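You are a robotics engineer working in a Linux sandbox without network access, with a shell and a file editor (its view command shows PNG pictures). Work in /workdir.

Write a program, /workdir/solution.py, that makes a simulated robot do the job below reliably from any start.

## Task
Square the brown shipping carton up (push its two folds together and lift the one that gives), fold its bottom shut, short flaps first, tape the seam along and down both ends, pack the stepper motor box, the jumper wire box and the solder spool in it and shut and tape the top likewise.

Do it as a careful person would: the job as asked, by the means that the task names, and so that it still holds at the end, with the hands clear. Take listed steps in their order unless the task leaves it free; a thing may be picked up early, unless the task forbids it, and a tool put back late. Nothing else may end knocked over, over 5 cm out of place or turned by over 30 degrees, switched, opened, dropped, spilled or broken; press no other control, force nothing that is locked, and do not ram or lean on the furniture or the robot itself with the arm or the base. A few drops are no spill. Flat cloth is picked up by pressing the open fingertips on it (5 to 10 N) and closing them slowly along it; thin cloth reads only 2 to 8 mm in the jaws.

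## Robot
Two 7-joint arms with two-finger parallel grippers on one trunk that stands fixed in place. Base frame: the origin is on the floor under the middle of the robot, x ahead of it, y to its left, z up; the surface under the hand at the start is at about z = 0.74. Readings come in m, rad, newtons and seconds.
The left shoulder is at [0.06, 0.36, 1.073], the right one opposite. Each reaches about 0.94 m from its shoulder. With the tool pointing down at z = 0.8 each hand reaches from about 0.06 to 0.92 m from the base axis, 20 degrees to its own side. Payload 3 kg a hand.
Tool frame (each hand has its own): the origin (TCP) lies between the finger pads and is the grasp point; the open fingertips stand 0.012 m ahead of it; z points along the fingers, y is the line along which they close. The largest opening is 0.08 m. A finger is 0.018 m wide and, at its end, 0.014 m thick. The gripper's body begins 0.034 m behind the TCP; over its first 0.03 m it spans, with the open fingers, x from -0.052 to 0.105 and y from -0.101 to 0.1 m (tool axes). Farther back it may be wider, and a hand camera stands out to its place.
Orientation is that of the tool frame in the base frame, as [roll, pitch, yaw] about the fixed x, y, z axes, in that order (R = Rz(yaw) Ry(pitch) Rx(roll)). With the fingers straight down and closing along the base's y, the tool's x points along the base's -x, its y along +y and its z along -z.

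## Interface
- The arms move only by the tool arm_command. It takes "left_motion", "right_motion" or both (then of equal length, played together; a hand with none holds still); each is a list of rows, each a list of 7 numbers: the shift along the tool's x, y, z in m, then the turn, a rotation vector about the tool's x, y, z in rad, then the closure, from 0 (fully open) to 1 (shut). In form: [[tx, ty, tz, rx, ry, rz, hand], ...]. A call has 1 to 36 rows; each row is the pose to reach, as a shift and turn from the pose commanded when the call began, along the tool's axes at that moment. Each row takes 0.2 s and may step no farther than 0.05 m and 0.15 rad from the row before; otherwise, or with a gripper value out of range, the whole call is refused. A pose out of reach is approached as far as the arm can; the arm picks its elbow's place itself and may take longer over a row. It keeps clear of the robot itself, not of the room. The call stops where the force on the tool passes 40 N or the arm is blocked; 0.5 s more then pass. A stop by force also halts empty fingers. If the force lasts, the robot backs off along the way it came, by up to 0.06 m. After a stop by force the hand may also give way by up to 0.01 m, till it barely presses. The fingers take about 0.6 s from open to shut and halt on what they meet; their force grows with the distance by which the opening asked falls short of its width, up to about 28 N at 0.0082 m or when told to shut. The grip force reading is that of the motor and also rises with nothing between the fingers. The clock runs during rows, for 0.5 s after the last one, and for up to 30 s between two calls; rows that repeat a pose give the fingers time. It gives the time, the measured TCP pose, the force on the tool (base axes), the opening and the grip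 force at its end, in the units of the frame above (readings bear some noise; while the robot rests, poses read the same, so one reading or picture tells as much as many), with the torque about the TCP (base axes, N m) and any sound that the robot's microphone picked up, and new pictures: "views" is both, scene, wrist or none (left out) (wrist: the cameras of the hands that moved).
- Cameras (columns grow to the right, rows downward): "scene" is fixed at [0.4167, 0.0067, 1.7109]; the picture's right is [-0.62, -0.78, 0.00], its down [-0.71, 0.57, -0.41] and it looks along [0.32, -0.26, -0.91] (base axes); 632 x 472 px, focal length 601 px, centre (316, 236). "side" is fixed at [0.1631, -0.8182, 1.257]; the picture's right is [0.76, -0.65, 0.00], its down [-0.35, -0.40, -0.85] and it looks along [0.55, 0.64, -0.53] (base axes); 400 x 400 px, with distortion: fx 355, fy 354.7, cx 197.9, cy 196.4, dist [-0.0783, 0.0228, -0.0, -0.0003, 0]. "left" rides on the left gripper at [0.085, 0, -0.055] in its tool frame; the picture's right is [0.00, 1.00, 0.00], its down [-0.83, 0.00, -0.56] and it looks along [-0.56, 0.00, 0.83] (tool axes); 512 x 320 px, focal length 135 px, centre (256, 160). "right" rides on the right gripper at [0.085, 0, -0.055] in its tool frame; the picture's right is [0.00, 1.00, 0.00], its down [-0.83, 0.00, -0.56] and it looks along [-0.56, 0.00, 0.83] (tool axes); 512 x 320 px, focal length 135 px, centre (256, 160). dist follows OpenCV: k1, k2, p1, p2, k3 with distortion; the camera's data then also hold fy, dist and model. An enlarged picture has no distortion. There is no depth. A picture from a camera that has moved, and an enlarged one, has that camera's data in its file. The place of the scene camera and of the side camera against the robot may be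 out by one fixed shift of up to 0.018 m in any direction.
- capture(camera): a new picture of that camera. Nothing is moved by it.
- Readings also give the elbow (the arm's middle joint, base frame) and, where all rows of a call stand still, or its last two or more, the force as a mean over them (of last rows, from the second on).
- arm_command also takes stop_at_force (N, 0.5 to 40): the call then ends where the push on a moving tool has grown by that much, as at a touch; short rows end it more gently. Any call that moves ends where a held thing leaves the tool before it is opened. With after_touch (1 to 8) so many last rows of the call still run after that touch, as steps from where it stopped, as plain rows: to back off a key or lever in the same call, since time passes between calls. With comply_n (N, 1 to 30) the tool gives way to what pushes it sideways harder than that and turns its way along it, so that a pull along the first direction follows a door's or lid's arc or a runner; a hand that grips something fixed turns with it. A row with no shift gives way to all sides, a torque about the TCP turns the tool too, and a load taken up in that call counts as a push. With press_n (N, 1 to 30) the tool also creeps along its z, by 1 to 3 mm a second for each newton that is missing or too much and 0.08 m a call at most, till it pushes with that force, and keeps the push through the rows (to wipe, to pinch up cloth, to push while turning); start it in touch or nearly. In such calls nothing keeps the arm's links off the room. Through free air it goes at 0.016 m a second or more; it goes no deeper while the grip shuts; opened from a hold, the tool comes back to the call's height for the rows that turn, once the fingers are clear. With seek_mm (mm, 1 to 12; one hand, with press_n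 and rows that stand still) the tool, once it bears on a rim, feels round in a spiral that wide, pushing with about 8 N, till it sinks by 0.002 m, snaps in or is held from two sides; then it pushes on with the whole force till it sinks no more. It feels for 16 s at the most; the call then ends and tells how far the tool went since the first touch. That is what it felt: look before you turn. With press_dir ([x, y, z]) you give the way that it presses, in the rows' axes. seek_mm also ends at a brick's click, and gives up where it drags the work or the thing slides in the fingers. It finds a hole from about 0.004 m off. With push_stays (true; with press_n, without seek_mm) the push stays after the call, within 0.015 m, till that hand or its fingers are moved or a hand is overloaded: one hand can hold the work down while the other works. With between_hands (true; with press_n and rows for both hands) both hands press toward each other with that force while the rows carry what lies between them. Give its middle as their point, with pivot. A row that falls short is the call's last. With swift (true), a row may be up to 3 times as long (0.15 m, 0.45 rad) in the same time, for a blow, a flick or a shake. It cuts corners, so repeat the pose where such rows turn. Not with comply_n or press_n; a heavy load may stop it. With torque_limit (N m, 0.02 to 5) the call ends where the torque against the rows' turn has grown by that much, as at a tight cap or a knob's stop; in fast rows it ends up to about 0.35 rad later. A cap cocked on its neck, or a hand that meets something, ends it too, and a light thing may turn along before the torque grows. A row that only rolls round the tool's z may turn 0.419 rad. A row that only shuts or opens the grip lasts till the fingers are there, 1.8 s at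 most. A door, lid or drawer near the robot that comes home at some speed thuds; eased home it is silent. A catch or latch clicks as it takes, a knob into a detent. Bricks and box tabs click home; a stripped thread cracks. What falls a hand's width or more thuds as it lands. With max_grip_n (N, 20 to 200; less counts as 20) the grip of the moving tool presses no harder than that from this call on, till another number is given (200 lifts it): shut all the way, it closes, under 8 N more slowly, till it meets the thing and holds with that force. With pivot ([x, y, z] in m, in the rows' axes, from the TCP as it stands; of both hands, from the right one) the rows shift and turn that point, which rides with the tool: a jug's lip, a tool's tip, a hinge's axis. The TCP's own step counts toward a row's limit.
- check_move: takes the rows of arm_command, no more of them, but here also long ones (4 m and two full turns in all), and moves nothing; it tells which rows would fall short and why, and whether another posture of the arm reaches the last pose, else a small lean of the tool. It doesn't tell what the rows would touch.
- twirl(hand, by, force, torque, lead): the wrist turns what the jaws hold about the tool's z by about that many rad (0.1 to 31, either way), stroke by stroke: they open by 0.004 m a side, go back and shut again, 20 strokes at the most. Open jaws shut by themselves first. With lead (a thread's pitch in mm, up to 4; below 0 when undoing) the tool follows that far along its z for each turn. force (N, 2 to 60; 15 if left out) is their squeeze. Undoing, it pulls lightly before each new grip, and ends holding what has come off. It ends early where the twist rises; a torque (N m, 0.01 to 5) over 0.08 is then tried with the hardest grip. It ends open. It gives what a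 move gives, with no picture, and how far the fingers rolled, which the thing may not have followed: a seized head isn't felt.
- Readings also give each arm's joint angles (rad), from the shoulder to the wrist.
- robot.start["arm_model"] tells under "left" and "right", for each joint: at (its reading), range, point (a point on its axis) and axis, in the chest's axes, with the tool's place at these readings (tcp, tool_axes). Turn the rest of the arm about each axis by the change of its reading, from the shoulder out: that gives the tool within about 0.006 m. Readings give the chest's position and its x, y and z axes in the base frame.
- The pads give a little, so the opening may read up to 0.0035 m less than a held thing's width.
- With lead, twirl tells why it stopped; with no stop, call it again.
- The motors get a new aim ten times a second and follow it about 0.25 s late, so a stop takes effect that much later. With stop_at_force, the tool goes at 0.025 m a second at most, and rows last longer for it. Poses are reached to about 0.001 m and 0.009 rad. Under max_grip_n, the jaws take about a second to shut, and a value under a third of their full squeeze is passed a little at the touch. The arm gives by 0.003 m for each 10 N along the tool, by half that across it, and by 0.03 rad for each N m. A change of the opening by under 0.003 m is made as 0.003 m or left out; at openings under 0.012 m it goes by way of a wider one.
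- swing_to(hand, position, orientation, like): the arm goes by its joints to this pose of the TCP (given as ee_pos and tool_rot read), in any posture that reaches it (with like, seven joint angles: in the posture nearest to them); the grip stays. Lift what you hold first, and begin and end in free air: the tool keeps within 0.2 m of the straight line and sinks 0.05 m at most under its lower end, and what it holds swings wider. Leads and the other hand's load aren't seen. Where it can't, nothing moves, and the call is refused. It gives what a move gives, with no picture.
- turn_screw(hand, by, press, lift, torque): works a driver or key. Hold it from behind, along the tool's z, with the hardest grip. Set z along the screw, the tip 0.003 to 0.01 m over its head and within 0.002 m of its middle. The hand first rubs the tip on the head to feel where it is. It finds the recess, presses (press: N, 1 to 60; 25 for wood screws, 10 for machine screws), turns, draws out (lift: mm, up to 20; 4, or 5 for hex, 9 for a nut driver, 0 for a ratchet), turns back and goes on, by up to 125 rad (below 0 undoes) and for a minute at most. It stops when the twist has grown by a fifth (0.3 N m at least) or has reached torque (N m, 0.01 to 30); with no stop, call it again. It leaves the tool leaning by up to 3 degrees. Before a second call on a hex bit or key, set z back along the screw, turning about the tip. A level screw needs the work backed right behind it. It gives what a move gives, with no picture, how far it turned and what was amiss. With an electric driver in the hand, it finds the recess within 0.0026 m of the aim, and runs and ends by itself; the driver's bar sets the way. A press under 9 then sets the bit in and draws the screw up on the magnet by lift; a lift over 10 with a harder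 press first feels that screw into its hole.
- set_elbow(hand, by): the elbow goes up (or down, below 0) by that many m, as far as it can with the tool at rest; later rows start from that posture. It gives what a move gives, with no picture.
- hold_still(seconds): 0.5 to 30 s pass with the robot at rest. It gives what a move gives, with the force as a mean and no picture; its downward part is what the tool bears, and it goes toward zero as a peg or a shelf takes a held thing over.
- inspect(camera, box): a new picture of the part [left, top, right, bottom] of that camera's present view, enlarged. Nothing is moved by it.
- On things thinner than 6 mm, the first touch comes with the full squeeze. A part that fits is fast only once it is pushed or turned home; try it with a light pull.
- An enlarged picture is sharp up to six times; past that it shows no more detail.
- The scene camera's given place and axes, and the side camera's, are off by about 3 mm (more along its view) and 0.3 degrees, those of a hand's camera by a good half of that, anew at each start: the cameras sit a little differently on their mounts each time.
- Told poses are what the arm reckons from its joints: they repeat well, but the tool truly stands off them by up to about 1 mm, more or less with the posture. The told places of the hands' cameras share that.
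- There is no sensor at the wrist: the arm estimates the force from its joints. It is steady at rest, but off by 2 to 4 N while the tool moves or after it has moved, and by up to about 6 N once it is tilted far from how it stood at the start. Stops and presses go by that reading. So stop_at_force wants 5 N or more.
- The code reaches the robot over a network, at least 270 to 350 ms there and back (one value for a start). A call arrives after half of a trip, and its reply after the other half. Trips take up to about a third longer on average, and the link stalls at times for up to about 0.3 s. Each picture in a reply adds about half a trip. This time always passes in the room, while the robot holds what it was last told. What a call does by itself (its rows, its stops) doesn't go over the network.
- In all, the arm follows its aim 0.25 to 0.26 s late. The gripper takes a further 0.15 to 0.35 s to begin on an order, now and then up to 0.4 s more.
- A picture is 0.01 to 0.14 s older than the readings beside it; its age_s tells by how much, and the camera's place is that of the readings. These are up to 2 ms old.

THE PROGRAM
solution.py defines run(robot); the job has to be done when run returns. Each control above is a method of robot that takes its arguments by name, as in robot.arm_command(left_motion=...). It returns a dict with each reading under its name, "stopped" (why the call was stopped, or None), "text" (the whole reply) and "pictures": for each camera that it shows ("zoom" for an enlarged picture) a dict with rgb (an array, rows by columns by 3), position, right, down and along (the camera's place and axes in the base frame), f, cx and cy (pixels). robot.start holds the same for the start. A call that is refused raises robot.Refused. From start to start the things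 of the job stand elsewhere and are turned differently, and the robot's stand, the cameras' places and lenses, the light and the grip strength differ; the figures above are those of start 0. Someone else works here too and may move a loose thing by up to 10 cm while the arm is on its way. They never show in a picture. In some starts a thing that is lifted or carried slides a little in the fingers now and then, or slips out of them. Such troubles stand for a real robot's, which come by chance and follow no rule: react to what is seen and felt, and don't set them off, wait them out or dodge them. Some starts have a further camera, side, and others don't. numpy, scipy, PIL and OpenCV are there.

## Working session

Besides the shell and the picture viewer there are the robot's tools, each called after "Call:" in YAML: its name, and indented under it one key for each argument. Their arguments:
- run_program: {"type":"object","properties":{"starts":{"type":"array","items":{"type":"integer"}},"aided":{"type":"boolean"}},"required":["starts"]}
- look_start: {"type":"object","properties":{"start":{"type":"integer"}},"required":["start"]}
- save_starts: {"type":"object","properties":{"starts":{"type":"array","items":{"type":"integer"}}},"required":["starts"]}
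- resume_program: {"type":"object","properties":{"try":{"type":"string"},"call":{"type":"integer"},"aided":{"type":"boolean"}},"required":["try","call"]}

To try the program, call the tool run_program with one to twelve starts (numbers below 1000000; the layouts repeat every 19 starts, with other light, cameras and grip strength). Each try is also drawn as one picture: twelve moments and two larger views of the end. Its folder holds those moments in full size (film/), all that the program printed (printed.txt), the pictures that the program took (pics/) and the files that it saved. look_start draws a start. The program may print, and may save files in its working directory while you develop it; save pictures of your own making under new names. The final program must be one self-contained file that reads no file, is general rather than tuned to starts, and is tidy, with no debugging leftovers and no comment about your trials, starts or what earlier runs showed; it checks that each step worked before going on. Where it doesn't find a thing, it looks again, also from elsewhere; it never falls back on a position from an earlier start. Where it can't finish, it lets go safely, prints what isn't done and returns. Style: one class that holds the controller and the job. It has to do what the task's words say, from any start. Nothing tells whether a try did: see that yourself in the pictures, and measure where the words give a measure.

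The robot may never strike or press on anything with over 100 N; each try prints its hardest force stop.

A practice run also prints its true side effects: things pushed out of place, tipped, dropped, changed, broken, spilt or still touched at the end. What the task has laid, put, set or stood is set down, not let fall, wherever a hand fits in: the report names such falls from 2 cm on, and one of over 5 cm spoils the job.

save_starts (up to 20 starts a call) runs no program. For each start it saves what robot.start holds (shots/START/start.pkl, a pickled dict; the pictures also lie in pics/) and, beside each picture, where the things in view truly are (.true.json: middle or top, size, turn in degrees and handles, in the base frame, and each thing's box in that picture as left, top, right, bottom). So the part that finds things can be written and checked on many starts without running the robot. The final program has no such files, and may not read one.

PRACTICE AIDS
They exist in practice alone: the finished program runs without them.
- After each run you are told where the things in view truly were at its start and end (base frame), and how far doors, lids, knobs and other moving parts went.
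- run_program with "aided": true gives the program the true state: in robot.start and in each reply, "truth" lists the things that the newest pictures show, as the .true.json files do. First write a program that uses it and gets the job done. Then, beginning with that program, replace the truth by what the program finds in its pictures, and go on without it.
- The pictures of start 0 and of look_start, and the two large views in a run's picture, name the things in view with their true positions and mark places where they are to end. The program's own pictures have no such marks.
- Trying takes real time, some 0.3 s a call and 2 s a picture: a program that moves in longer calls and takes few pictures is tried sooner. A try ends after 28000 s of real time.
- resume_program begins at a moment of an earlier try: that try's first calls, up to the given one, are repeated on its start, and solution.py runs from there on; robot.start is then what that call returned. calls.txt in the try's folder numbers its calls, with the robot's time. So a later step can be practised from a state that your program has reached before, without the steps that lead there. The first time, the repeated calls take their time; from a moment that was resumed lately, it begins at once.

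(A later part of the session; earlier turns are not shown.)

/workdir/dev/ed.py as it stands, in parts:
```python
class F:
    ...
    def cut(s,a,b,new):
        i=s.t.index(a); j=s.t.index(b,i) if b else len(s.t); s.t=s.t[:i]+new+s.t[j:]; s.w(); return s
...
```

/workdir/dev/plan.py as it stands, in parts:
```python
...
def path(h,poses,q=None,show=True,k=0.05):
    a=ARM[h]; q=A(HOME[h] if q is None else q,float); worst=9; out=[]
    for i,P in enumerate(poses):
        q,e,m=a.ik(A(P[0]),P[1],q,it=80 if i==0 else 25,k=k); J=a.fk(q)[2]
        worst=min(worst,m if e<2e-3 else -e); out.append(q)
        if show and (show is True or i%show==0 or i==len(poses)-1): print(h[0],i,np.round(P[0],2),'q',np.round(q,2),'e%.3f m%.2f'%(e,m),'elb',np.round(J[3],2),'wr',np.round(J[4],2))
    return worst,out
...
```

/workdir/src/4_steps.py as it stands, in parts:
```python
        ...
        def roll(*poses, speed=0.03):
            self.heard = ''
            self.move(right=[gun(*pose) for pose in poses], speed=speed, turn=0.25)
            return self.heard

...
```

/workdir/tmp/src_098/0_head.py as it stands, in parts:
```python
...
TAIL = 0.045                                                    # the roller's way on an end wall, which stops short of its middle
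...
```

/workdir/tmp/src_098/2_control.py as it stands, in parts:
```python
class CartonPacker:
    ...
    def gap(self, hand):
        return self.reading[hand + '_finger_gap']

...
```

```bash
cd /workdir; for d in runs/098_start{73,33,77,79,82,84,85,89}; do echo $d; grep -a "roll |r" $d/log.txt | cut -c1-110 | sed 's/LIM.*\]//' | awk '{printf "%s\n",$0}' | sed -n '7,12p;18,30p' | grep -a "rip.*snap.*rip\|snap" | head -4; done; cat dev/ed.py
```

```text
runs/098_start73
#283 t473 roll |r e[-1,-1,0] F[-2,1,-5] gap22.0 heard: snap
#509 t846 roll |r e[-1,0,-1] F[-3,2,-6] gap22.0 heard: snap
runs/098_start33
#251 t400 roll |r e[-1,0,-1] F[-6,-4,-3] gap22.2 heard: snap
#441 t745 roll |r e[-2,0,-1] F[-8,-4,-1] gap22.2 heard: snap
runs/098_start77
#308 t538 roll |r e[-1,0,0] F[-5,-3,-3] gap22.8 heard: snap
#499 t894 roll |r e[-1,0,0] F[-4,-4,-3] gap23.0 heard: snap
runs/098_start79
#267 t444 roll |r e[0,0,-1] F[0,0,-3] gap23.5 heard: snap
#458 t795 roll |r e[0,0,0] F[0,-1,-3] gap23.9 heard: snap
runs/098_start82
#234 t390 roll |r e[0,0,0] F[-4,0,-4] gap22.1 heard: snap
#460 t794 roll |r e[-1,0,0] F[-4,0,-6] gap22.3 heard: snap
runs/098_start84
#281 t467 roll |r e[0,0,0] F[-2,2,-5] gap22.3 heard: snap
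#472 t822 roll |r e[-1,0,0] F[-2,0,-4] gap23.2 heard: snap
runs/098_start85
#249 t420 roll |r e[-1,0,0] F[4,1,-4] gap22.2 heard: snap
#439 t767 roll |r e[-1,0,-1] F[1,-2,-4] gap22.5 heard: snap
runs/098_start89
#228 t384 roll |r e[0,0,0] F[-3,-1,-4] gap22.1 heard: snap
#418 t731 roll |r e[-1,0,-1] F[-6,-4,-3] gap22.3 heard: snap
class F:
    def __init__(s,n):
        import glob; s.p=glob.glob(f'/workdir/src/{n}*.py')[0]; s.t=open(s.p).read()
    def rep(s,a,b,n=1):
        assert s.t.count(a)==n,(s.p,a,s.t.count(a)); s.t=s.t.replace(a,b); s.w(); return s
    def cut(s,a,b,new):
        i=s.t.index(a); j=s.t.index(b,i) if b else len(s.t); s.t=s.t[:i]+new+s.t[j:]; s.w(); return s
    def w(s): open(s.p,'w').write(s.t)
```

```bash
cd /workdir; grep -n -a -B7 -A12 "!!" runs/098_start82/log.txt | cut -c1-200 | head -70
```

```text
262-#337 t568 go_home |l e[0,0,0] F[-1,0,0]
263-#338 t570 go_home |r e[1,0,0] F[-2,1,-2]
264-   m341 meas slr q88 (0.585,-0.044,20,-2,0,-56) d0 standing err(3,-2,-0.3) T btf:-56 bw:92 ftf:-56
265-   m343 meas sl q83 (0.762,0.078,-301) d3 stepper  err(3,-3,-0.5)
266-#344 t578 reach_in |l e[0,0,1] F[0,-1,-1] |r e[0,0,0] F[0,-1,-2]
267-   m345 take l q92 (0.760,0.080,-300) d1 stepper  err(1,-1,0.3)
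268-#346 t580 take_item |l e[0,0,0] F[-2,0,0]
269:!! Starting over, since a move was cut short (stopped in row 1 (left hand): the force on the tool passed its limit at 40 N (the readings are from after the stop); the commanded pose is now the mea
270-#347 t582 seize |l e[0,0,0] F[-2,0,1] gap49.7 stopped in row 1 (left hand): the force on the tool passed its limit at 40 N (the readings are from after the stop); the commanded pose is n
271-#348 t585 back_off |l e[0,-1,-1] F[-1,0,-1] |r e[0,0,0] F[-1,-1,0]
272-#349 t587 go_home |l e[0,1,0] F[-1,-1,0] |r e[-1,0,0] F[0,-2,-2]
273-#350 t589 go_home |l e[-1,0,0] F[1,0,0]
274-#351 t590 go_home |r e[-1,0,0] F[-2,-3,-2]
275-   m354 meas slr q88 (0.585,-0.043,20,-1,0,-56) d0 standing err(3,-1,-0.1) T btf:-56 bw:92 ftf:-56
276-   m356 meas sl q85 (0.761,0.078,-300) d3 stepper  err(2,-2,-0.1)
277-#357 t598 reach_in |l e[0,-1,0] F[0,-1,0] |r e[0,0,0] F[-2,0,-3]
278-   m358 take l q92 (0.759,0.079,-299) d1 stepper  err(0,-1,0.6)
279-#359 t600 take_item |l e[0,0,0] F[0,0,1]
280-#360 t603 seize |l e[0,0,1] F[0,0,3] gap49.3
281-#361 t604 take_item |l e[-1,0,0] F[-1,0,-3] gap49.3
282:!! Starting over, since a move was cut short (stopped in row 4 (left hand): the held thing left the tool; the commanded pose is now the measured one).
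283-#362 t606 lower_into |l e[0,0,0] F[1,-1,-1] stopped in row 4 (left hand): the held thing left the tool; the commanded pose is now the measured one
284-#363 t608 back_off |l e[0,0,0] F[-1,0,-1] |r e[0,0,0] F[0,0,-1]
285-#364 t611 go_home |l e[0,-1,-1] F[-1,1,0] |r e[0,-1,-1] F[0,-1,-1]
286-#365 t614 go_home |l e[0,0,-1] F[0,0,0]
287-#366 t615 go_home |r e[0,-1,0] F[-2,2,0]
288-   m369 meas slr q88 (0.585,-0.044,19,-2,0,-56) d0 standing err(3,-2,-0.7) T btf:-56 bw:92 ftf:-56
289-#370 t621 find_inside |l e[0,0,-1] F[-1,0,-1]
290-   m371 find l q55 (0.569,-0.039,162,0) d39 stepper  err(-190,-107,118.5)
291-   s372 left q57 (0.570,-0.039,166,0) stepper  err(-189,-107,123.3)
292-#373 t624 go_home |l e[0,0,0] F[-1,-1,-1]
293-#374 t627 go_home |l e[0,0,0] F[-1,-1,-1]
294-   m377 meas slr q88 (0.585,-0.044,19,-2,0,-56) d0 standing err(3,-2,-0.6) T btf:-56 bw:92 ftf:-56
```

```bash
cd /workdir; grep -a "roll |r" runs/098_start79/log.txt | sed 's/LIM.*\]//' | cut -c1-130; grep -la "rip, snap, rip\|snap, rip" runs/*/log.txt
```

```text
#256 t410 roll |r e[2,0,2] F[5,2,-3] gap23.5 heard: rip, rip
#257 t416 roll |r e[0,0,1] F[1,1,2] gap22.1
#258 t417 roll |r e[0,0,2] F[1,1,6] gap22.1 heard: rip
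#261 t428 roll |r e[0,0,1] F[2,2,1] gap22.3 heard: rip, rip, rip, rip
#262 t432 roll |r e[0,0,0] F[-1,0,0] gap22.1 
#263 t434 roll |r e[-1,0,-1] F[-6,-1,0] gap23.1  heard: rip
#264 t435 roll |r e[-1,0,-1] F[-6,-1,-2] gap23.7  heard: rip
#265 t439 roll |r e[0,0,0] F[0,1,-2] gap23.7
#266 t442 roll |r e[0,0,-1] F[2,-1,-3] gap23.7
#267 t444 roll |r e[0,0,-1] F[0,0,-3] gap23.5 heard: snap
#447 t762 roll |r e[1,0,0] F[6,1,-2] gap23.5 heard: rip, rip
#448 t767 roll |r e[0,0,0] F[1,0,-2] gap22.1
#449 t768 roll |r e[0,0,3] F[-1,-1,5] gap22.1 heard: rip
#452 t780 roll |r e[0,0,1] F[2,1,3] gap22.3 heard: rip, rip, rip, rip
#453 t783 roll |r e[0,-1,-1] F[-2,-2,-1] gap22.1 
#454 t785 roll |r e[-2,0,-1] F[-5,-1,-1] gap23.5 heard: rip
#455 t787 roll |r e[-2,-1,-1] F[-5,-4,-2] gap24.1 heard: rip, snap, rip
#456 t791 roll |r e[0,0,1] F[1,1,-4] gap24.1
#457 t793 roll |r e[1,0,-1] F[1,1,-2] gap24.1
#458 t795 roll |r e[0,0,0] F[0,-1,-3] gap23.9 heard: snap
runs/039_start2/log.txt
runs/052_start1/log.txt
runs/055_start1/log.txt
runs/070_start13/log.txt
runs/070_start15/log.txt
runs/070_start16/log.txt
runs/070_start17/log.txt
runs/070_start18/log.txt
runs/070_start4/log.txt
runs/074_start1/log.txt
runs/074_start12/log.txt
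runs/074_start14/log.txt
runs/074_start19/log.txt
runs/074_start21/log.txt
runs/074_start22/log.txt
runs/074_start25/log.txt
runs/074_start26/log.txt
runs/074_start27/log.txt
runs/079_start23/log.txt
runs/081_start53/log.txt
runs/089_start70/log.txt
runs/098_start79/log.txt
runs/103_start79/log.txt
```

```bash
cd /workdir; cat > tmp/e.py <<'P'
import sys; sys.path.insert(0,'dev')
from ed import F
f=F('4')
f.cut("        for wind in (3, 6, 9):", None, """        for wind in (3, 6, 9):
            seam += roll((-wall, -0.009, 73, wind), (-wall, -0.017, 73, wind + 1))
            low = 5 * max(0, self.gap('right') - gap - 0.0006) - TAIL       # the gun sags as it twists the jaws apart
            if 'rip' in roll((-wall, low, 73, wind + 3)):
                self.taped = rim if seam.count('rip') > 3 and 'snap' not in seam else None
                break
            roll((-wall - 0.006, low, 73), (-wall - 0.006, -0.009, 73), speed=0.06)
        roll((-wall, low, 60, 2), (-wall, low + 0.002, 48, 2))
        for out, tilt in ((0.006, 38), (0.004, 30), (0.002, 22)):
            if 'snap' in roll((-end - out, low + 0.007, tilt)):
                break
""")
P
python3 tmp/e.py; tail -15 src/4_steps.py; dev/build.sh dev/j.py
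```

```text
        seam += roll((end - 0.022, radius - 0.002, 20), speed=0.02)
        self.steady_carton(top, yaw)
        seam += roll((0.03, 0.008, 28), (0.04 - end, 0.007, 42), (-end, 0.007, 58), speed=0.07)
        seam += roll((-end - 0.008, 0.006, 60), (-wall - 0.004, 0.001, 66), (-wall - 0.004, -0.004, 72))
        for wind in (3, 6, 9):
            seam += roll((-wall, -0.009, 73, wind), (-wall, -0.017, 73, wind + 1))
            low = 5 * max(0, self.gap('right') - gap - 0.0006) - TAIL       # the gun sags as it twists the jaws apart
            if 'rip' in roll((-wall, low, 73, wind + 3)):
                self.taped = rim if seam.count('rip') > 3 and 'snap' not in seam else None
                break
            roll((-wall - 0.006, low, 73), (-wall - 0.006, -0.009, 73), speed=0.06)
        roll((-wall, low, 60, 2), (-wall, low + 0.002, 48, 2))
        for out, tilt in ((0.006, 38), (0.004, 30), (0.002, 22)):
            if 'snap' in roll((-end - out, low + 0.007, tilt)):
                break
```

Call:
run_program:
  starts: [78,92,95,99,100,102,105,106,107,110,112,113]
  aided: true

```text
start 78: the program ran to its end; ended at 839 s after 474 calls; force stops 0; side effects: none; picture: runs/104_start78/film.png
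truly, at the start (base frame, m): brown shipping carton middle [0.562, -0.084, 0.742], turned -93.0 degrees; stepper motor box middle [0.848, -0.01, 0.764], turned 120.0 degrees; brown shipping carton inside top [0.518, -0.081, 0.818], turned -93.0 degrees; jumper wire box middle [0.636, 0.107, 0.755], turned 81.0 degrees; solder spool middle [0.813, 0.095, 0.755], turned 72.0 degrees; brown shipping carton back bottom flap middle [0.465, -0.228, 0.751], turned to 0.0 degrees (shut 90.0, open 0.0); brown shipping carton back wall middle [0.553, -0.233, 0.751], turned to 178.0 degrees (shut 90.0, open 0.0); brown shipping carton right bottom flap middle [0.467, -0.264, 0.744], turned to -0.0 degrees (shut 90.0, open 0.0); purple resistor block middle [0.712, 0.418, 0.765], turned -90.0 degrees; brown shipping carton back top flap middle [0.642, -0.238, 0.751], turned to 0.0 degrees (shut 90.0, open 0.0); brown shipping carton front bottom flap middle [0.473, -0.079, 0.742], turned to 0.0 degrees (shut 90.0, open 0.0); transistor block middle [0.712, 0.47, 0.766], turned -90.0 degrees; brown shipping carton left bottom flap middle [0.479, -0.044, 0.748], turned to 0.0 degrees (shut 90.0, open 0.0); blue resistor block middle [0.782, 0.418, 0.765], turned -90.0 degrees; brown shipping carton left wall middle [0.564, -0.049, 0.748], turned to 2.0 degrees (shut 90.0, open 0.0); brown shipping carton front top flap middle [0.651, -0.089, 0.742], turned to 0.0 degrees (shut 90.0, open 0.0)
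truly, at the end (base frame, m): brown shipping carton middle [0.549, 0.031, 0.792], turned 21.0 degrees; stepper motor box middle [0.594, -0.064, 0.798], turned -68.0 degrees; brown shipping carton inside top [0.577, -0.04, 0.748], turned 21.0 degrees; jumper wire box middle [0.582, -0.032, 0.759], turned 22.0 degrees; solder spool middle [0.571, -0.009, 0.789], turned -169.0 degrees; brown shipping carton left top flap middle [0.511, -0.065, 0.838], turned to 91.7 degrees (shut 90.0, open 0.0); brown shipping carton front top flap middle [0.563, -0.004, 0.843], turned to 90.3 degrees (shut 90.0, open 0.0); brown shipping carton back top flap middle [0.597, -0.074, 0.843], turned to 90.5 degrees (shut 90.0, open 0.0); brown shipping carton left wall middle [0.476, -0.08, 0.792], turned to 87.4 degrees (shut 90.0, open 0.0); brown shipping carton back wall middle [0.611, -0.109, 0.792], turned to 92.6 degrees (shut 90.0, open 0.0); brown shipping carton right top flap middle [0.65, -0.013, 0.833], turned to 98.7 degrees (shut 90.0, open 0.0); brown shipping carton left bottom flap middle [0.511, -0.065, 0.748], turned to 94.2 degrees (shut 90.0, open 0.0); brown shipping carton front bottom flap middle [0.563, -0.004, 0.742], turned to 90.0 degrees (shut 90.0, open 0.0); purple resistor block middle [0.712, 0.418, 0.765], turned -90.0 degrees; brown shipping carton right wall middle [0.684, 0.002, 0.792], turned to 87.4 degrees (shut 90.0, open 0.0); brown shipping carton back bottom flap middle [0.597, -0.074, 0.742], turned to 90.0 degrees (shut 90.0, open 0.0)
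truly, parts that move: brown shipping carton back bottom flap turns from 90 (shut) to 0 (open) degrees: 0 at the start, -1.2 to 90.5 on the way, 90 at the end; brown shipping carton back wall turns from 90 (shut) to 0 (open) degrees: 178 at the start, 49 to 178 on the way, 92.6 at the end; brown shipping carton right bottom flap turns from 90 (shut) to 0 (open) degrees: -0 at the start, -0 to 152.2 on the way, 89.7 at the end; brown shipping carton back top flap turns from 90 (shut) to 0 (open) degrees: 0 at the start, -109.4 to 90.5 on the way, 90.5 at the end; brown shipping carton front bottom flap turns from 90 (shut) to 0 (open) degrees: 0 at the start, -1 to 90.5 on the way, 90 at the end; brown shipping carton left bottom flap turns from 90 (shut) to 0 (open) degrees: 0 at the start, 0 to 163.1 on the way, 94.2 at the end; brown shipping carton left wall turns from 90 (shut) to 0 (open) degrees: 2 at the start, 2 to 131 on the way, 87.4 at the end; brown shipping carton front top flap turns from 90 (shut) to 0 (open) degrees: 0 at the start, -110.1 to 90.3 on the way, 90.3 at the end

start 92: the program ran to its end; ended at 925 s after 523 calls; force stops 0; side effects: none; picture: runs/104_start92/film.png
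truly, at the start (base frame, m): brown shipping carton middle [0.681, -0.16, 0.742], turned -80.0 degrees; stepper motor box middle [0.925, 0.18, 0.764], turned 6.0 degrees; brown shipping carton inside top [0.637, -0.168, 0.818], turned -80.0 degrees; jumper wire box middle [0.548, 0.119, 0.755], turned -176.0 degrees; solder spool middle [0.813, 0.147, 0.755], turned 143.0 degrees; brown shipping carton back bottom flap middle [0.62, -0.324, 0.751], turned to 0.0 degrees (shut 90.0, open 0.0); brown shipping carton right bottom flap middle [0.63, -0.357, 0.744], turned to -0.0 degrees (shut 90.0, open 0.0); brown shipping carton front bottom flap middle [0.594, -0.176, 0.742], turned to 0.0 degrees (shut 90.0, open 0.0); brown shipping carton back wall middle [0.708, -0.308, 0.751], turned to 178.0 degrees (shut 90.0, open 0.0); brown shipping carton left bottom flap middle [0.591, -0.141, 0.748], turned to 0.0 degrees (shut 90.0, open 0.0); brown shipping carton left wall middle [0.675, -0.126, 0.748], turned to 2.0 degrees (shut 90.0, open 0.0); brown shipping carton back top flap middle [0.795, -0.292, 0.751], turned to 0.0 degrees (shut 90.0, open 0.0); brown shipping carton front top flap middle [0.769, -0.145, 0.742], turned to 0.0 degrees (shut 90.0, open 0.0); brown shipping carton left top flap middle [0.758, -0.111, 0.748], turned to 0.0 degrees (shut 90.0, open 0.0); purple resistor block middle [0.712, 0.468, 0.765], turned -90.0 degrees; blue resistor block middle [0.782, 0.468, 0.765], turned -90.0 degrees
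truly, at the end (base frame, m): brown shipping carton middle [0.547, 0.032, 0.792], turned 22.0 degrees; stepper motor box middle [0.592, -0.062, 0.797], turned 113.0 degrees; brown shipping carton inside top [0.577, -0.039, 0.748], turned 22.0 degrees; jumper wire box middle [0.578, -0.03, 0.758], turned -158.0 degrees; solder spool middle [0.569, -0.007, 0.788], turned 121.0 degrees; brown shipping carton left top flap middle [0.511, -0.065, 0.837], turned to 93.8 degrees (shut 90.0, open 0.0); brown shipping carton front top flap middle [0.562, -0.004, 0.843], turned to 90.4 degrees (shut 90.0, open 0.0); brown shipping carton back top flap middle [0.597, -0.073, 0.843], turned to 90.4 degrees (shut 90.0, open 0.0); brown shipping carton left wall middle [0.476, -0.081, 0.792], turned to 87.5 degrees (shut 90.0, open 0.0); brown shipping carton back wall middle [0.612, -0.108, 0.792], turned to 92.5 degrees (shut 90.0, open 0.0); brown shipping carton right top flap middle [0.649, -0.012, 0.835], turned to 96.4 degrees (shut 90.0, open 0.0); brown shipping carton left bottom flap middle [0.511, -0.065, 0.746], turned to 89.8 degrees (shut 90.0, open 0.0); brown shipping carton front bottom flap middle [0.562, -0.004, 0.742], turned to 90.0 degrees (shut 90.0, open 0.0); brown shipping carton right wall middle [0.683, 0.004, 0.792], turned to 87.5 degrees (shut 90.0, open 0.0); brown shipping carton back bottom flap middle [0.597, -0.073, 0.742], turned to 90.0 degrees (shut 90.0, open 0.0)
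truly, parts that move: brown shipping carton back bottom flap turns from 90 (shut) to 0 (open) degrees: 0 at the start, 0 to 90.5 on the way, 90 at the end; brown shipping carton right bottom flap turns from 90 (shut) to 0 (open) degrees: -0 at the start, -0 to 161.6 on the way, 93.3 at the end; brown shipping carton front bottom flap turns from 90 (shut) to 0 (open) degrees: 0 at the start, 0 to 90.5 on the way, 90 at the end; brown shipping carton back wall turns from 90 (shut) to 0 (open) degrees: 178 at the start, 48.5 to 178 on the way, 92.5 at the end; brown shipping carton left bottom flap turns from 90 (shut) to 0 (open) degrees: 0 at the start, 0 to 155.6 on the way, 89.8 at the end; brown shipping carton left wall turns from 90 (shut) to 0 (open) degrees: 2 at the start, 2 to 131.5 on the way, 87.5 at the end; brown shipping carton back top flap turns from 90 (shut) to 0 (open) degrees: 0 at the start, -110.3 to 90.5 on the way, 90.4 at the end; brown shipping carton front top flap turns from 90 (shut) to 0 (open) degrees: 0 at the start, -110 to 90.4 on the way, 90.4 at the end

start 95: the program ran to its end; ended at 870 s after 514 calls; force stops 0; side effects: none; picture: runs/104_start95/film.png
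truly, at the start (base frame, m): stepper motor box middle [0.596, -0.104, 0.764], turned 104.0 degrees; brown shipping carton inside top [0.626, -0.296, 0.818], turned -155.0 degrees; jumper wire box middle [0.719, 0.111, 0.755], turned -30.0 degrees; solder spool middle [0.747, -0.013, 0.755], turned 143.0 degrees; brown shipping carton back bottom flap middle [0.471, -0.318, 0.751], turned to 0.0 degrees (shut 90.0, open 0.0); brown shipping carton back wall middle [0.508, -0.399, 0.751], turned to 178.0 degrees (shut 90.0, open 0.0); brown shipping carton right bottom flap middle [0.441, -0.337, 0.744], turned to -0.0 degrees (shut 90.0, open 0.0); brown shipping carton back top flap middle [0.545, -0.48, 0.751], turned to 0.0 degrees (shut 90.0, open 0.0); brown shipping carton front bottom flap middle [0.607, -0.256, 0.742], turned to 0.0 degrees (shut 90.0, open 0.0); brown shipping carton left bottom flap middle [0.641, -0.245, 0.748], turned to 0.0 degrees (shut 90.0, open 0.0); brown shipping carton left wall middle [0.676, -0.322, 0.748], turned to 2.0 degrees (shut 90.0, open 0.0); brown shipping carton front top flap middle [0.681, -0.417, 0.742], turned to 0.0 degrees (shut 90.0, open 0.0); brown shipping carton left top flap middle [0.712, -0.399, 0.748], turned to 0.0 degrees (shut 90.0, open 0.0); red tape gun middle [0.672, -0.656, 0.769], turned 34.0 degrees
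truly, at the end (base frame, m): brown shipping carton middle [0.549, 0.031, 0.792], turned 23.0 degrees; stepper motor box middle [0.597, -0.064, 0.797], turned 24.0 degrees; brown shipping carton inside top [0.579, -0.039, 0.748], turned 23.0 degrees; jumper wire box middle [0.583, -0.032, 0.758], turned 24.0 degrees; solder spool middle [0.572, -0.007, 0.788], turned -99.0 degrees; brown shipping carton left top flap middle [0.513, -0.065, 0.837], turned to 93.6 degrees (shut 90.0, open 0.0); brown shipping carton front top flap middle [0.564, -0.004, 0.843], turned to 90.4 degrees (shut 90.0, open 0.0); brown shipping carton left wall middle [0.479, -0.082, 0.792], turned to 87.4 degrees (shut 90.0, open 0.0); brown shipping carton back top flap middle [0.6, -0.073, 0.843], turned to 90.3 degrees (shut 90.0, open 0.0); purple resistor block middle [0.662, 0.368, 0.765], turned -90.0 degrees; brown shipping carton back wall middle [0.615, -0.108, 0.792], turned to 92.6 degrees (shut 90.0, open 0.0); brown shipping carton right top flap middle [0.651, -0.011, 0.835], turned to 96.0 degrees (shut 90.0, open 0.0); transistor block middle [0.662, 0.42, 0.766], turned -90.0 degrees; brown shipping carton left bottom flap middle [0.513, -0.065, 0.745], turned to 89.7 degrees (shut 90.0, open 0.0); blue resistor block middle [0.732, 0.368, 0.765], turned -90.0 degrees; brown shipping carton front bottom flap middle [0.564, -0.004, 0.742], turned to 90.0 degrees (shut 90.0, open 0.0)
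truly, parts that move: brown shipping carton back bottom flap turns from 90 (shut) to 0 (open) degrees: 0 at the start, 0 to 90.5 on the way, 90 at the end; brown shipping carton back wall turns from 90 (shut) to 0 (open) degrees: 178 at the start, 48.9 to 178 on the way, 92.6 at the end; brown shipping carton right bottom flap turns from 90 (shut) to 0 (open) degrees: -0 at the start, -0 to 163 on the way, 94 at the end; brown shipping carton back top flap turns from 90 (shut) to 0 (open) degrees: 0 at the start, -110 to 90.4 on the way, 90.3 at the end; brown shipping carton front bottom flap turns from 90 (shut) to 0 (open) degrees: 0 at the start, 0 to 90.4 on the way, 90 at the end; brown shipping carton left bottom flap turns from 90 (shut) to 0 (open) degrees: 0 at the start, -0.2 to 154.6 on the way, 89.7 at the end; brown shipping carton left wall turns from 90 (shut) to 0 (open) degrees: 2 at the start, 2 to 131.1 on the way, 87.4 at the end; brown shipping carton front top flap turns from 90 (shut) to 0 (open) degrees: 0 at the start, -110.5 to 90.4 on the way, 90.4 at the end

start 99: the program ran to its end; ended at 1026 s after 593 calls; force stops 1, the hardest at 40 N; side effects: none; picture: runs/104_start99/film.png
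truly, at the start (base frame, m): stepper motor box middle [0.614, -0.011, 0.764], turned 23.0 degrees; brown shipping carton inside top [0.509, -0.232, 0.818], turned -142.0 degrees; jumper wire box middle [0.736, -0.026, 0.755], turned 52.0 degrees; solder spool middle [0.616, 0.077, 0.755], turned -127.0 degrees; brown shipping carton back top flap middle [0.474, -0.43, 0.751], turned to 0.0 degrees (shut 90.0, open 0.0); brown shipping carton back wall middle [0.419, -0.36, 0.751], turned to 178.0 degrees (shut 90.0, open 0.0); brown shipping carton front top flap middle [0.592, -0.337, 0.742], turned to 0.0 degrees (shut 90.0, open 0.0); brown shipping carton left top flap middle [0.617, -0.312, 0.748], turned to 0.0 degrees (shut 90.0, open 0.0); brown shipping carton left wall middle [0.564, -0.245, 0.748], turned to 2.0 degrees (shut 90.0, open 0.0); brown shipping carton back bottom flap middle [0.364, -0.29, 0.751], turned to 0.0 degrees (shut 90.0, open 0.0); brown shipping carton right bottom flap middle [0.339, -0.315, 0.744], turned to -0.0 degrees (shut 90.0, open 0.0); brown shipping carton front bottom flap middle [0.482, -0.197, 0.742], turned to 0.0 degrees (shut 90.0, open 0.0); brown shipping carton left bottom flap middle [0.512, -0.179, 0.748], turned to 0.0 degrees (shut 90.0, open 0.0); red tape gun middle [0.663, -0.665, 0.769], turned 20.0 degrees
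truly, at the end (base frame, m): brown shipping carton middle [0.548, 0.038, 0.792], turned 22.0 degrees; stepper motor box middle [0.591, -0.056, 0.797], turned 22.0 degrees; brown shipping carton inside top [0.577, -0.033, 0.748], turned 22.0 degrees; jumper wire box middle [0.577, -0.021, 0.758], turned -157.0 degrees; solder spool middle [0.569, 0.001, 0.788], turned 116.0 degrees; brown shipping carton front top flap middle [0.563, 0.002, 0.843], turned to 90.4 degrees (shut 90.0, open 0.0); brown shipping carton left top flap middle [0.511, -0.059, 0.837], turned to 93.3 degrees (shut 90.0, open 0.0); brown shipping carton back top flap middle [0.598, -0.067, 0.843], turned to 90.3 degrees (shut 90.0, open 0.0); brown shipping carton left wall middle [0.477, -0.075, 0.792], turned to 87.4 degrees (shut 90.0, open 0.0); purple resistor block middle [0.612, 0.418, 0.765], turned -90.0 degrees; brown shipping carton back wall middle [0.612, -0.102, 0.792], turned to 92.6 degrees (shut 90.0, open 0.0); brown shipping carton right top flap middle [0.649, -0.006, 0.835], turned to 95.9 degrees (shut 90.0, open 0.0); transistor block middle [0.612, 0.47, 0.766], turned -90.0 degrees; blue resistor block middle [0.682, 0.418, 0.765], turned -90.0 degrees; brown shipping carton front bottom flap middle [0.563, 0.002, 0.742], turned to 90.0 degrees (shut 90.0, open 0.0); brown shipping carton left bottom flap middle [0.511, -0.059, 0.746], turned to 90.0 degrees (shut 90.0, open 0.0)
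truly, parts that move: brown shipping carton back top flap turns from 90 (shut) to 0 (open) degrees: 0 at the start, -110.2 to 90.5 on the way, 90.3 at the end; brown shipping carton back wall turns from 90 (shut) to 0 (open) degrees: 178 at the start, 48.4 to 178 on the way, 92.6 at the end; brown shipping carton front top flap turns from 90 (shut) to 0 (open) degrees: 0 at the start, -110.2 to 90.4 on the way, 90.4 at the end; brown shipping carton left top flap turns from 90 (shut) to 0 (open) degrees: 0 at the start, 0 to 156.8 on the way, 93.3 at the end; brown shipping carton left wall turns from 90 (shut) to 0 (open) degrees: 2 at the start, 2 to 131.6 on the way, 87.4 at the end; brown shipping carton back bottom flap turns from 90 (shut) to 0 (open) degrees: 0 at the start, 0 to 90.4 on the way, 90 at the end; brown shipping carton right bottom flap turns from 90 (shut) to 0 (open) degrees: -0 at the start, -0 to 161.2 on the way, 92.8 at the end; brown shipping carton front bottom flap turns from 90 (shut) to 0 (open) degrees: 0 at the start, 0 to 90.4 on the way, 90 at the end

start 100: the program ran to its end; ended at 820 s after 474 calls; force stops 1, the hardest at 40 N; side effects: none; picture: runs/104_start100/film.png
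truly, at the start (base frame, m): stepper motor box middle [0.75, 0.02, 0.764], turned 157.0 degrees; brown shipping carton inside top [0.559, -0.215, 0.818], turned -156.0 degrees; jumper wire box middle [0.768, -0.096, 0.755], turned -114.0 degrees; solder spool middle [0.522, -0.012, 0.755], turned 28.0 degrees; brown shipping carton back wall middle [0.44, -0.316, 0.751], turned to 178.0 degrees (shut 90.0, open 0.0); brown shipping carton back top flap middle [0.476, -0.397, 0.751], turned to 0.0 degrees (shut 90.0, open 0.0); brown shipping carton back bottom flap middle [0.404, -0.235, 0.751], turned to 0.0 degrees (shut 90.0, open 0.0); brown shipping carton right bottom flap middle [0.373, -0.253, 0.744], turned to -0.0 degrees (shut 90.0, open 0.0); brown shipping carton front top flap middle [0.613, -0.337, 0.742], turned to 0.0 degrees (shut 90.0, open 0.0); brown shipping carton left wall middle [0.609, -0.241, 0.748], turned to 2.0 degrees (shut 90.0, open 0.0); brown shipping carton front bottom flap middle [0.541, -0.174, 0.742], turned to 0.0 degrees (shut 90.0, open 0.0); brown shipping carton left top flap middle [0.643, -0.319, 0.748], turned to 0.0 degrees (shut 90.0, open 0.0); brown shipping carton left bottom flap middle [0.574, -0.164, 0.748], turned to 0.0 degrees (shut 90.0, open 0.0); purple resistor block middle [0.612, 0.368, 0.765], turned -90.0 degrees; blue resistor block middle [0.682, 0.368, 0.765], turned -90.0 degrees; transistor block middle [0.612, 0.42, 0.766], turned -90.0 degrees
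truly, at the end (base frame, m): brown shipping carton middle [0.549, 0.032, 0.792], turned 21.0 degrees; stepper motor box middle [0.591, -0.065, 0.797], turned -68.0 degrees; brown shipping carton inside top [0.577, -0.04, 0.748], turned 21.0 degrees; jumper wire box middle [0.578, -0.032, 0.758], turned 21.0 degrees; solder spool middle [0.569, -0.007, 0.788], turned 30.0 degrees; brown shipping carton left top flap middle [0.511, -0.064, 0.836], turned to 94.1 degrees (shut 90.0, open 0.0); brown shipping carton front top flap middle [0.563, -0.004, 0.843], turned to 90.4 degrees (shut 90.0, open 0.0); purple resistor block middle [0.612, 0.368, 0.765], turned -90.0 degrees; brown shipping carton back top flap middle [0.597, -0.074, 0.843], turned to 90.4 degrees (shut 90.0, open 0.0); brown shipping carton left wall middle [0.476, -0.08, 0.792], turned to 87.4 degrees (shut 90.0, open 0.0); transistor block middle [0.612, 0.42, 0.766], turned -90.0 degrees; brown shipping carton back wall middle [0.611, -0.109, 0.792], turned to 92.6 degrees (shut 90.0, open 0.0); blue resistor block middle [0.682, 0.368, 0.765], turned -90.0 degrees; brown shipping carton right top flap middle [0.649, -0.013, 0.835], turned to 95.8 degrees (shut 90.0, open 0.0); block holder middle [0.647, 0.42, 0.748], turned -90.0 degrees; capacitor block middle [0.682, 0.42, 0.766], turned -90.0 degrees
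truly, parts that move: brown shipping carton back wall turns from 90 (shut) to 0 (open) degrees: 178 at the start, 47.9 to 178 on the way, 92.6 at the end; brown shipping carton back top flap turns from 90 (shut) to 0 (open) degrees: 0 at the start, -109.5 to 90.5 on the way, 90.4 at the end; brown shipping carton back bottom flap turns from 90 (shut) to 0 (open) degrees: 0 at the start, 0 to 90.3 on the way, 90 at the end; brown shipping carton right bottom flap turns from 90 (shut) to 0 (open) degrees: -0 at the start, -0.2 to 172 on the way, 94.3 at the end; brown shipping carton front top flap turns from 90 (shut) to 0 (open) degrees: 0 at the start, -109.7 to 90.4 on the way, 90.4 at the end; brown shipping carton left wall turns from 90 (shut) to 0 (open) degrees: 2 at the start, 2 to 132.1 on the way, 87.4 at the end; brown shipping carton front bottom flap turns from 90 (shut) to 0 (open) degrees: 0 at the start, 0 to 90.3 on the way, 90 at the end; brown shipping carton left top flap turns from 90 (shut) to 0 (open) degrees: 0 at the start, 0 to 158 on the way, 94.1 at the end

start 102: the program ran to its end; ended at 778 s after 435 calls; force stops 0; side effects: none; picture: runs/104_start102/film.png
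truly, at the start (base frame, m): stepper motor box middle [0.702, 0.068, 0.764], turned -51.0 degrees; brown shipping carton inside top [0.697, -0.068, 0.818], turned -153.0 degrees; jumper wire box middle [0.709, 0.192, 0.755], turned 134.0 degrees; solder spool middle [0.86, 0.143, 0.755], turned 130.0 degrees; brown shipping carton back wall middle [0.583, -0.176, 0.751], turned to 178.0 degrees (shut 90.0, open 0.0); brown shipping carton back top flap middle [0.623, -0.255, 0.751], turned to 0.0 degrees (shut 90.0, open 0.0); brown shipping carton right bottom flap middle [0.514, -0.116, 0.744], turned to -0.0 degrees (shut 90.0, open 0.0); brown shipping carton back bottom flap middle [0.543, -0.096, 0.751], turned to 0.0 degrees (shut 90.0, open 0.0); purple resistor block middle [0.662, 0.518, 0.765], turned -90.0 degrees; brown shipping carton front top flap middle [0.757, -0.187, 0.742], turned to 0.0 degrees (shut 90.0, open 0.0); blue resistor block middle [0.732, 0.518, 0.765], turned -90.0 degrees; brown shipping carton left bottom flap middle [0.71, -0.016, 0.748], turned to 0.0 degrees (shut 90.0, open 0.0); brown shipping carton front bottom flap middle [0.677, -0.029, 0.742], turned to 0.0 degrees (shut 90.0, open 0.0); brown shipping carton left wall middle [0.748, -0.092, 0.748], turned to 2.0 degrees (shut 90.0, open 0.0); brown shipping carton left top flap middle [0.787, -0.168, 0.748], turned to 0.0 degrees (shut 90.0, open 0.0); transistor block middle [0.662, 0.57, 0.766], turned -90.0 degrees
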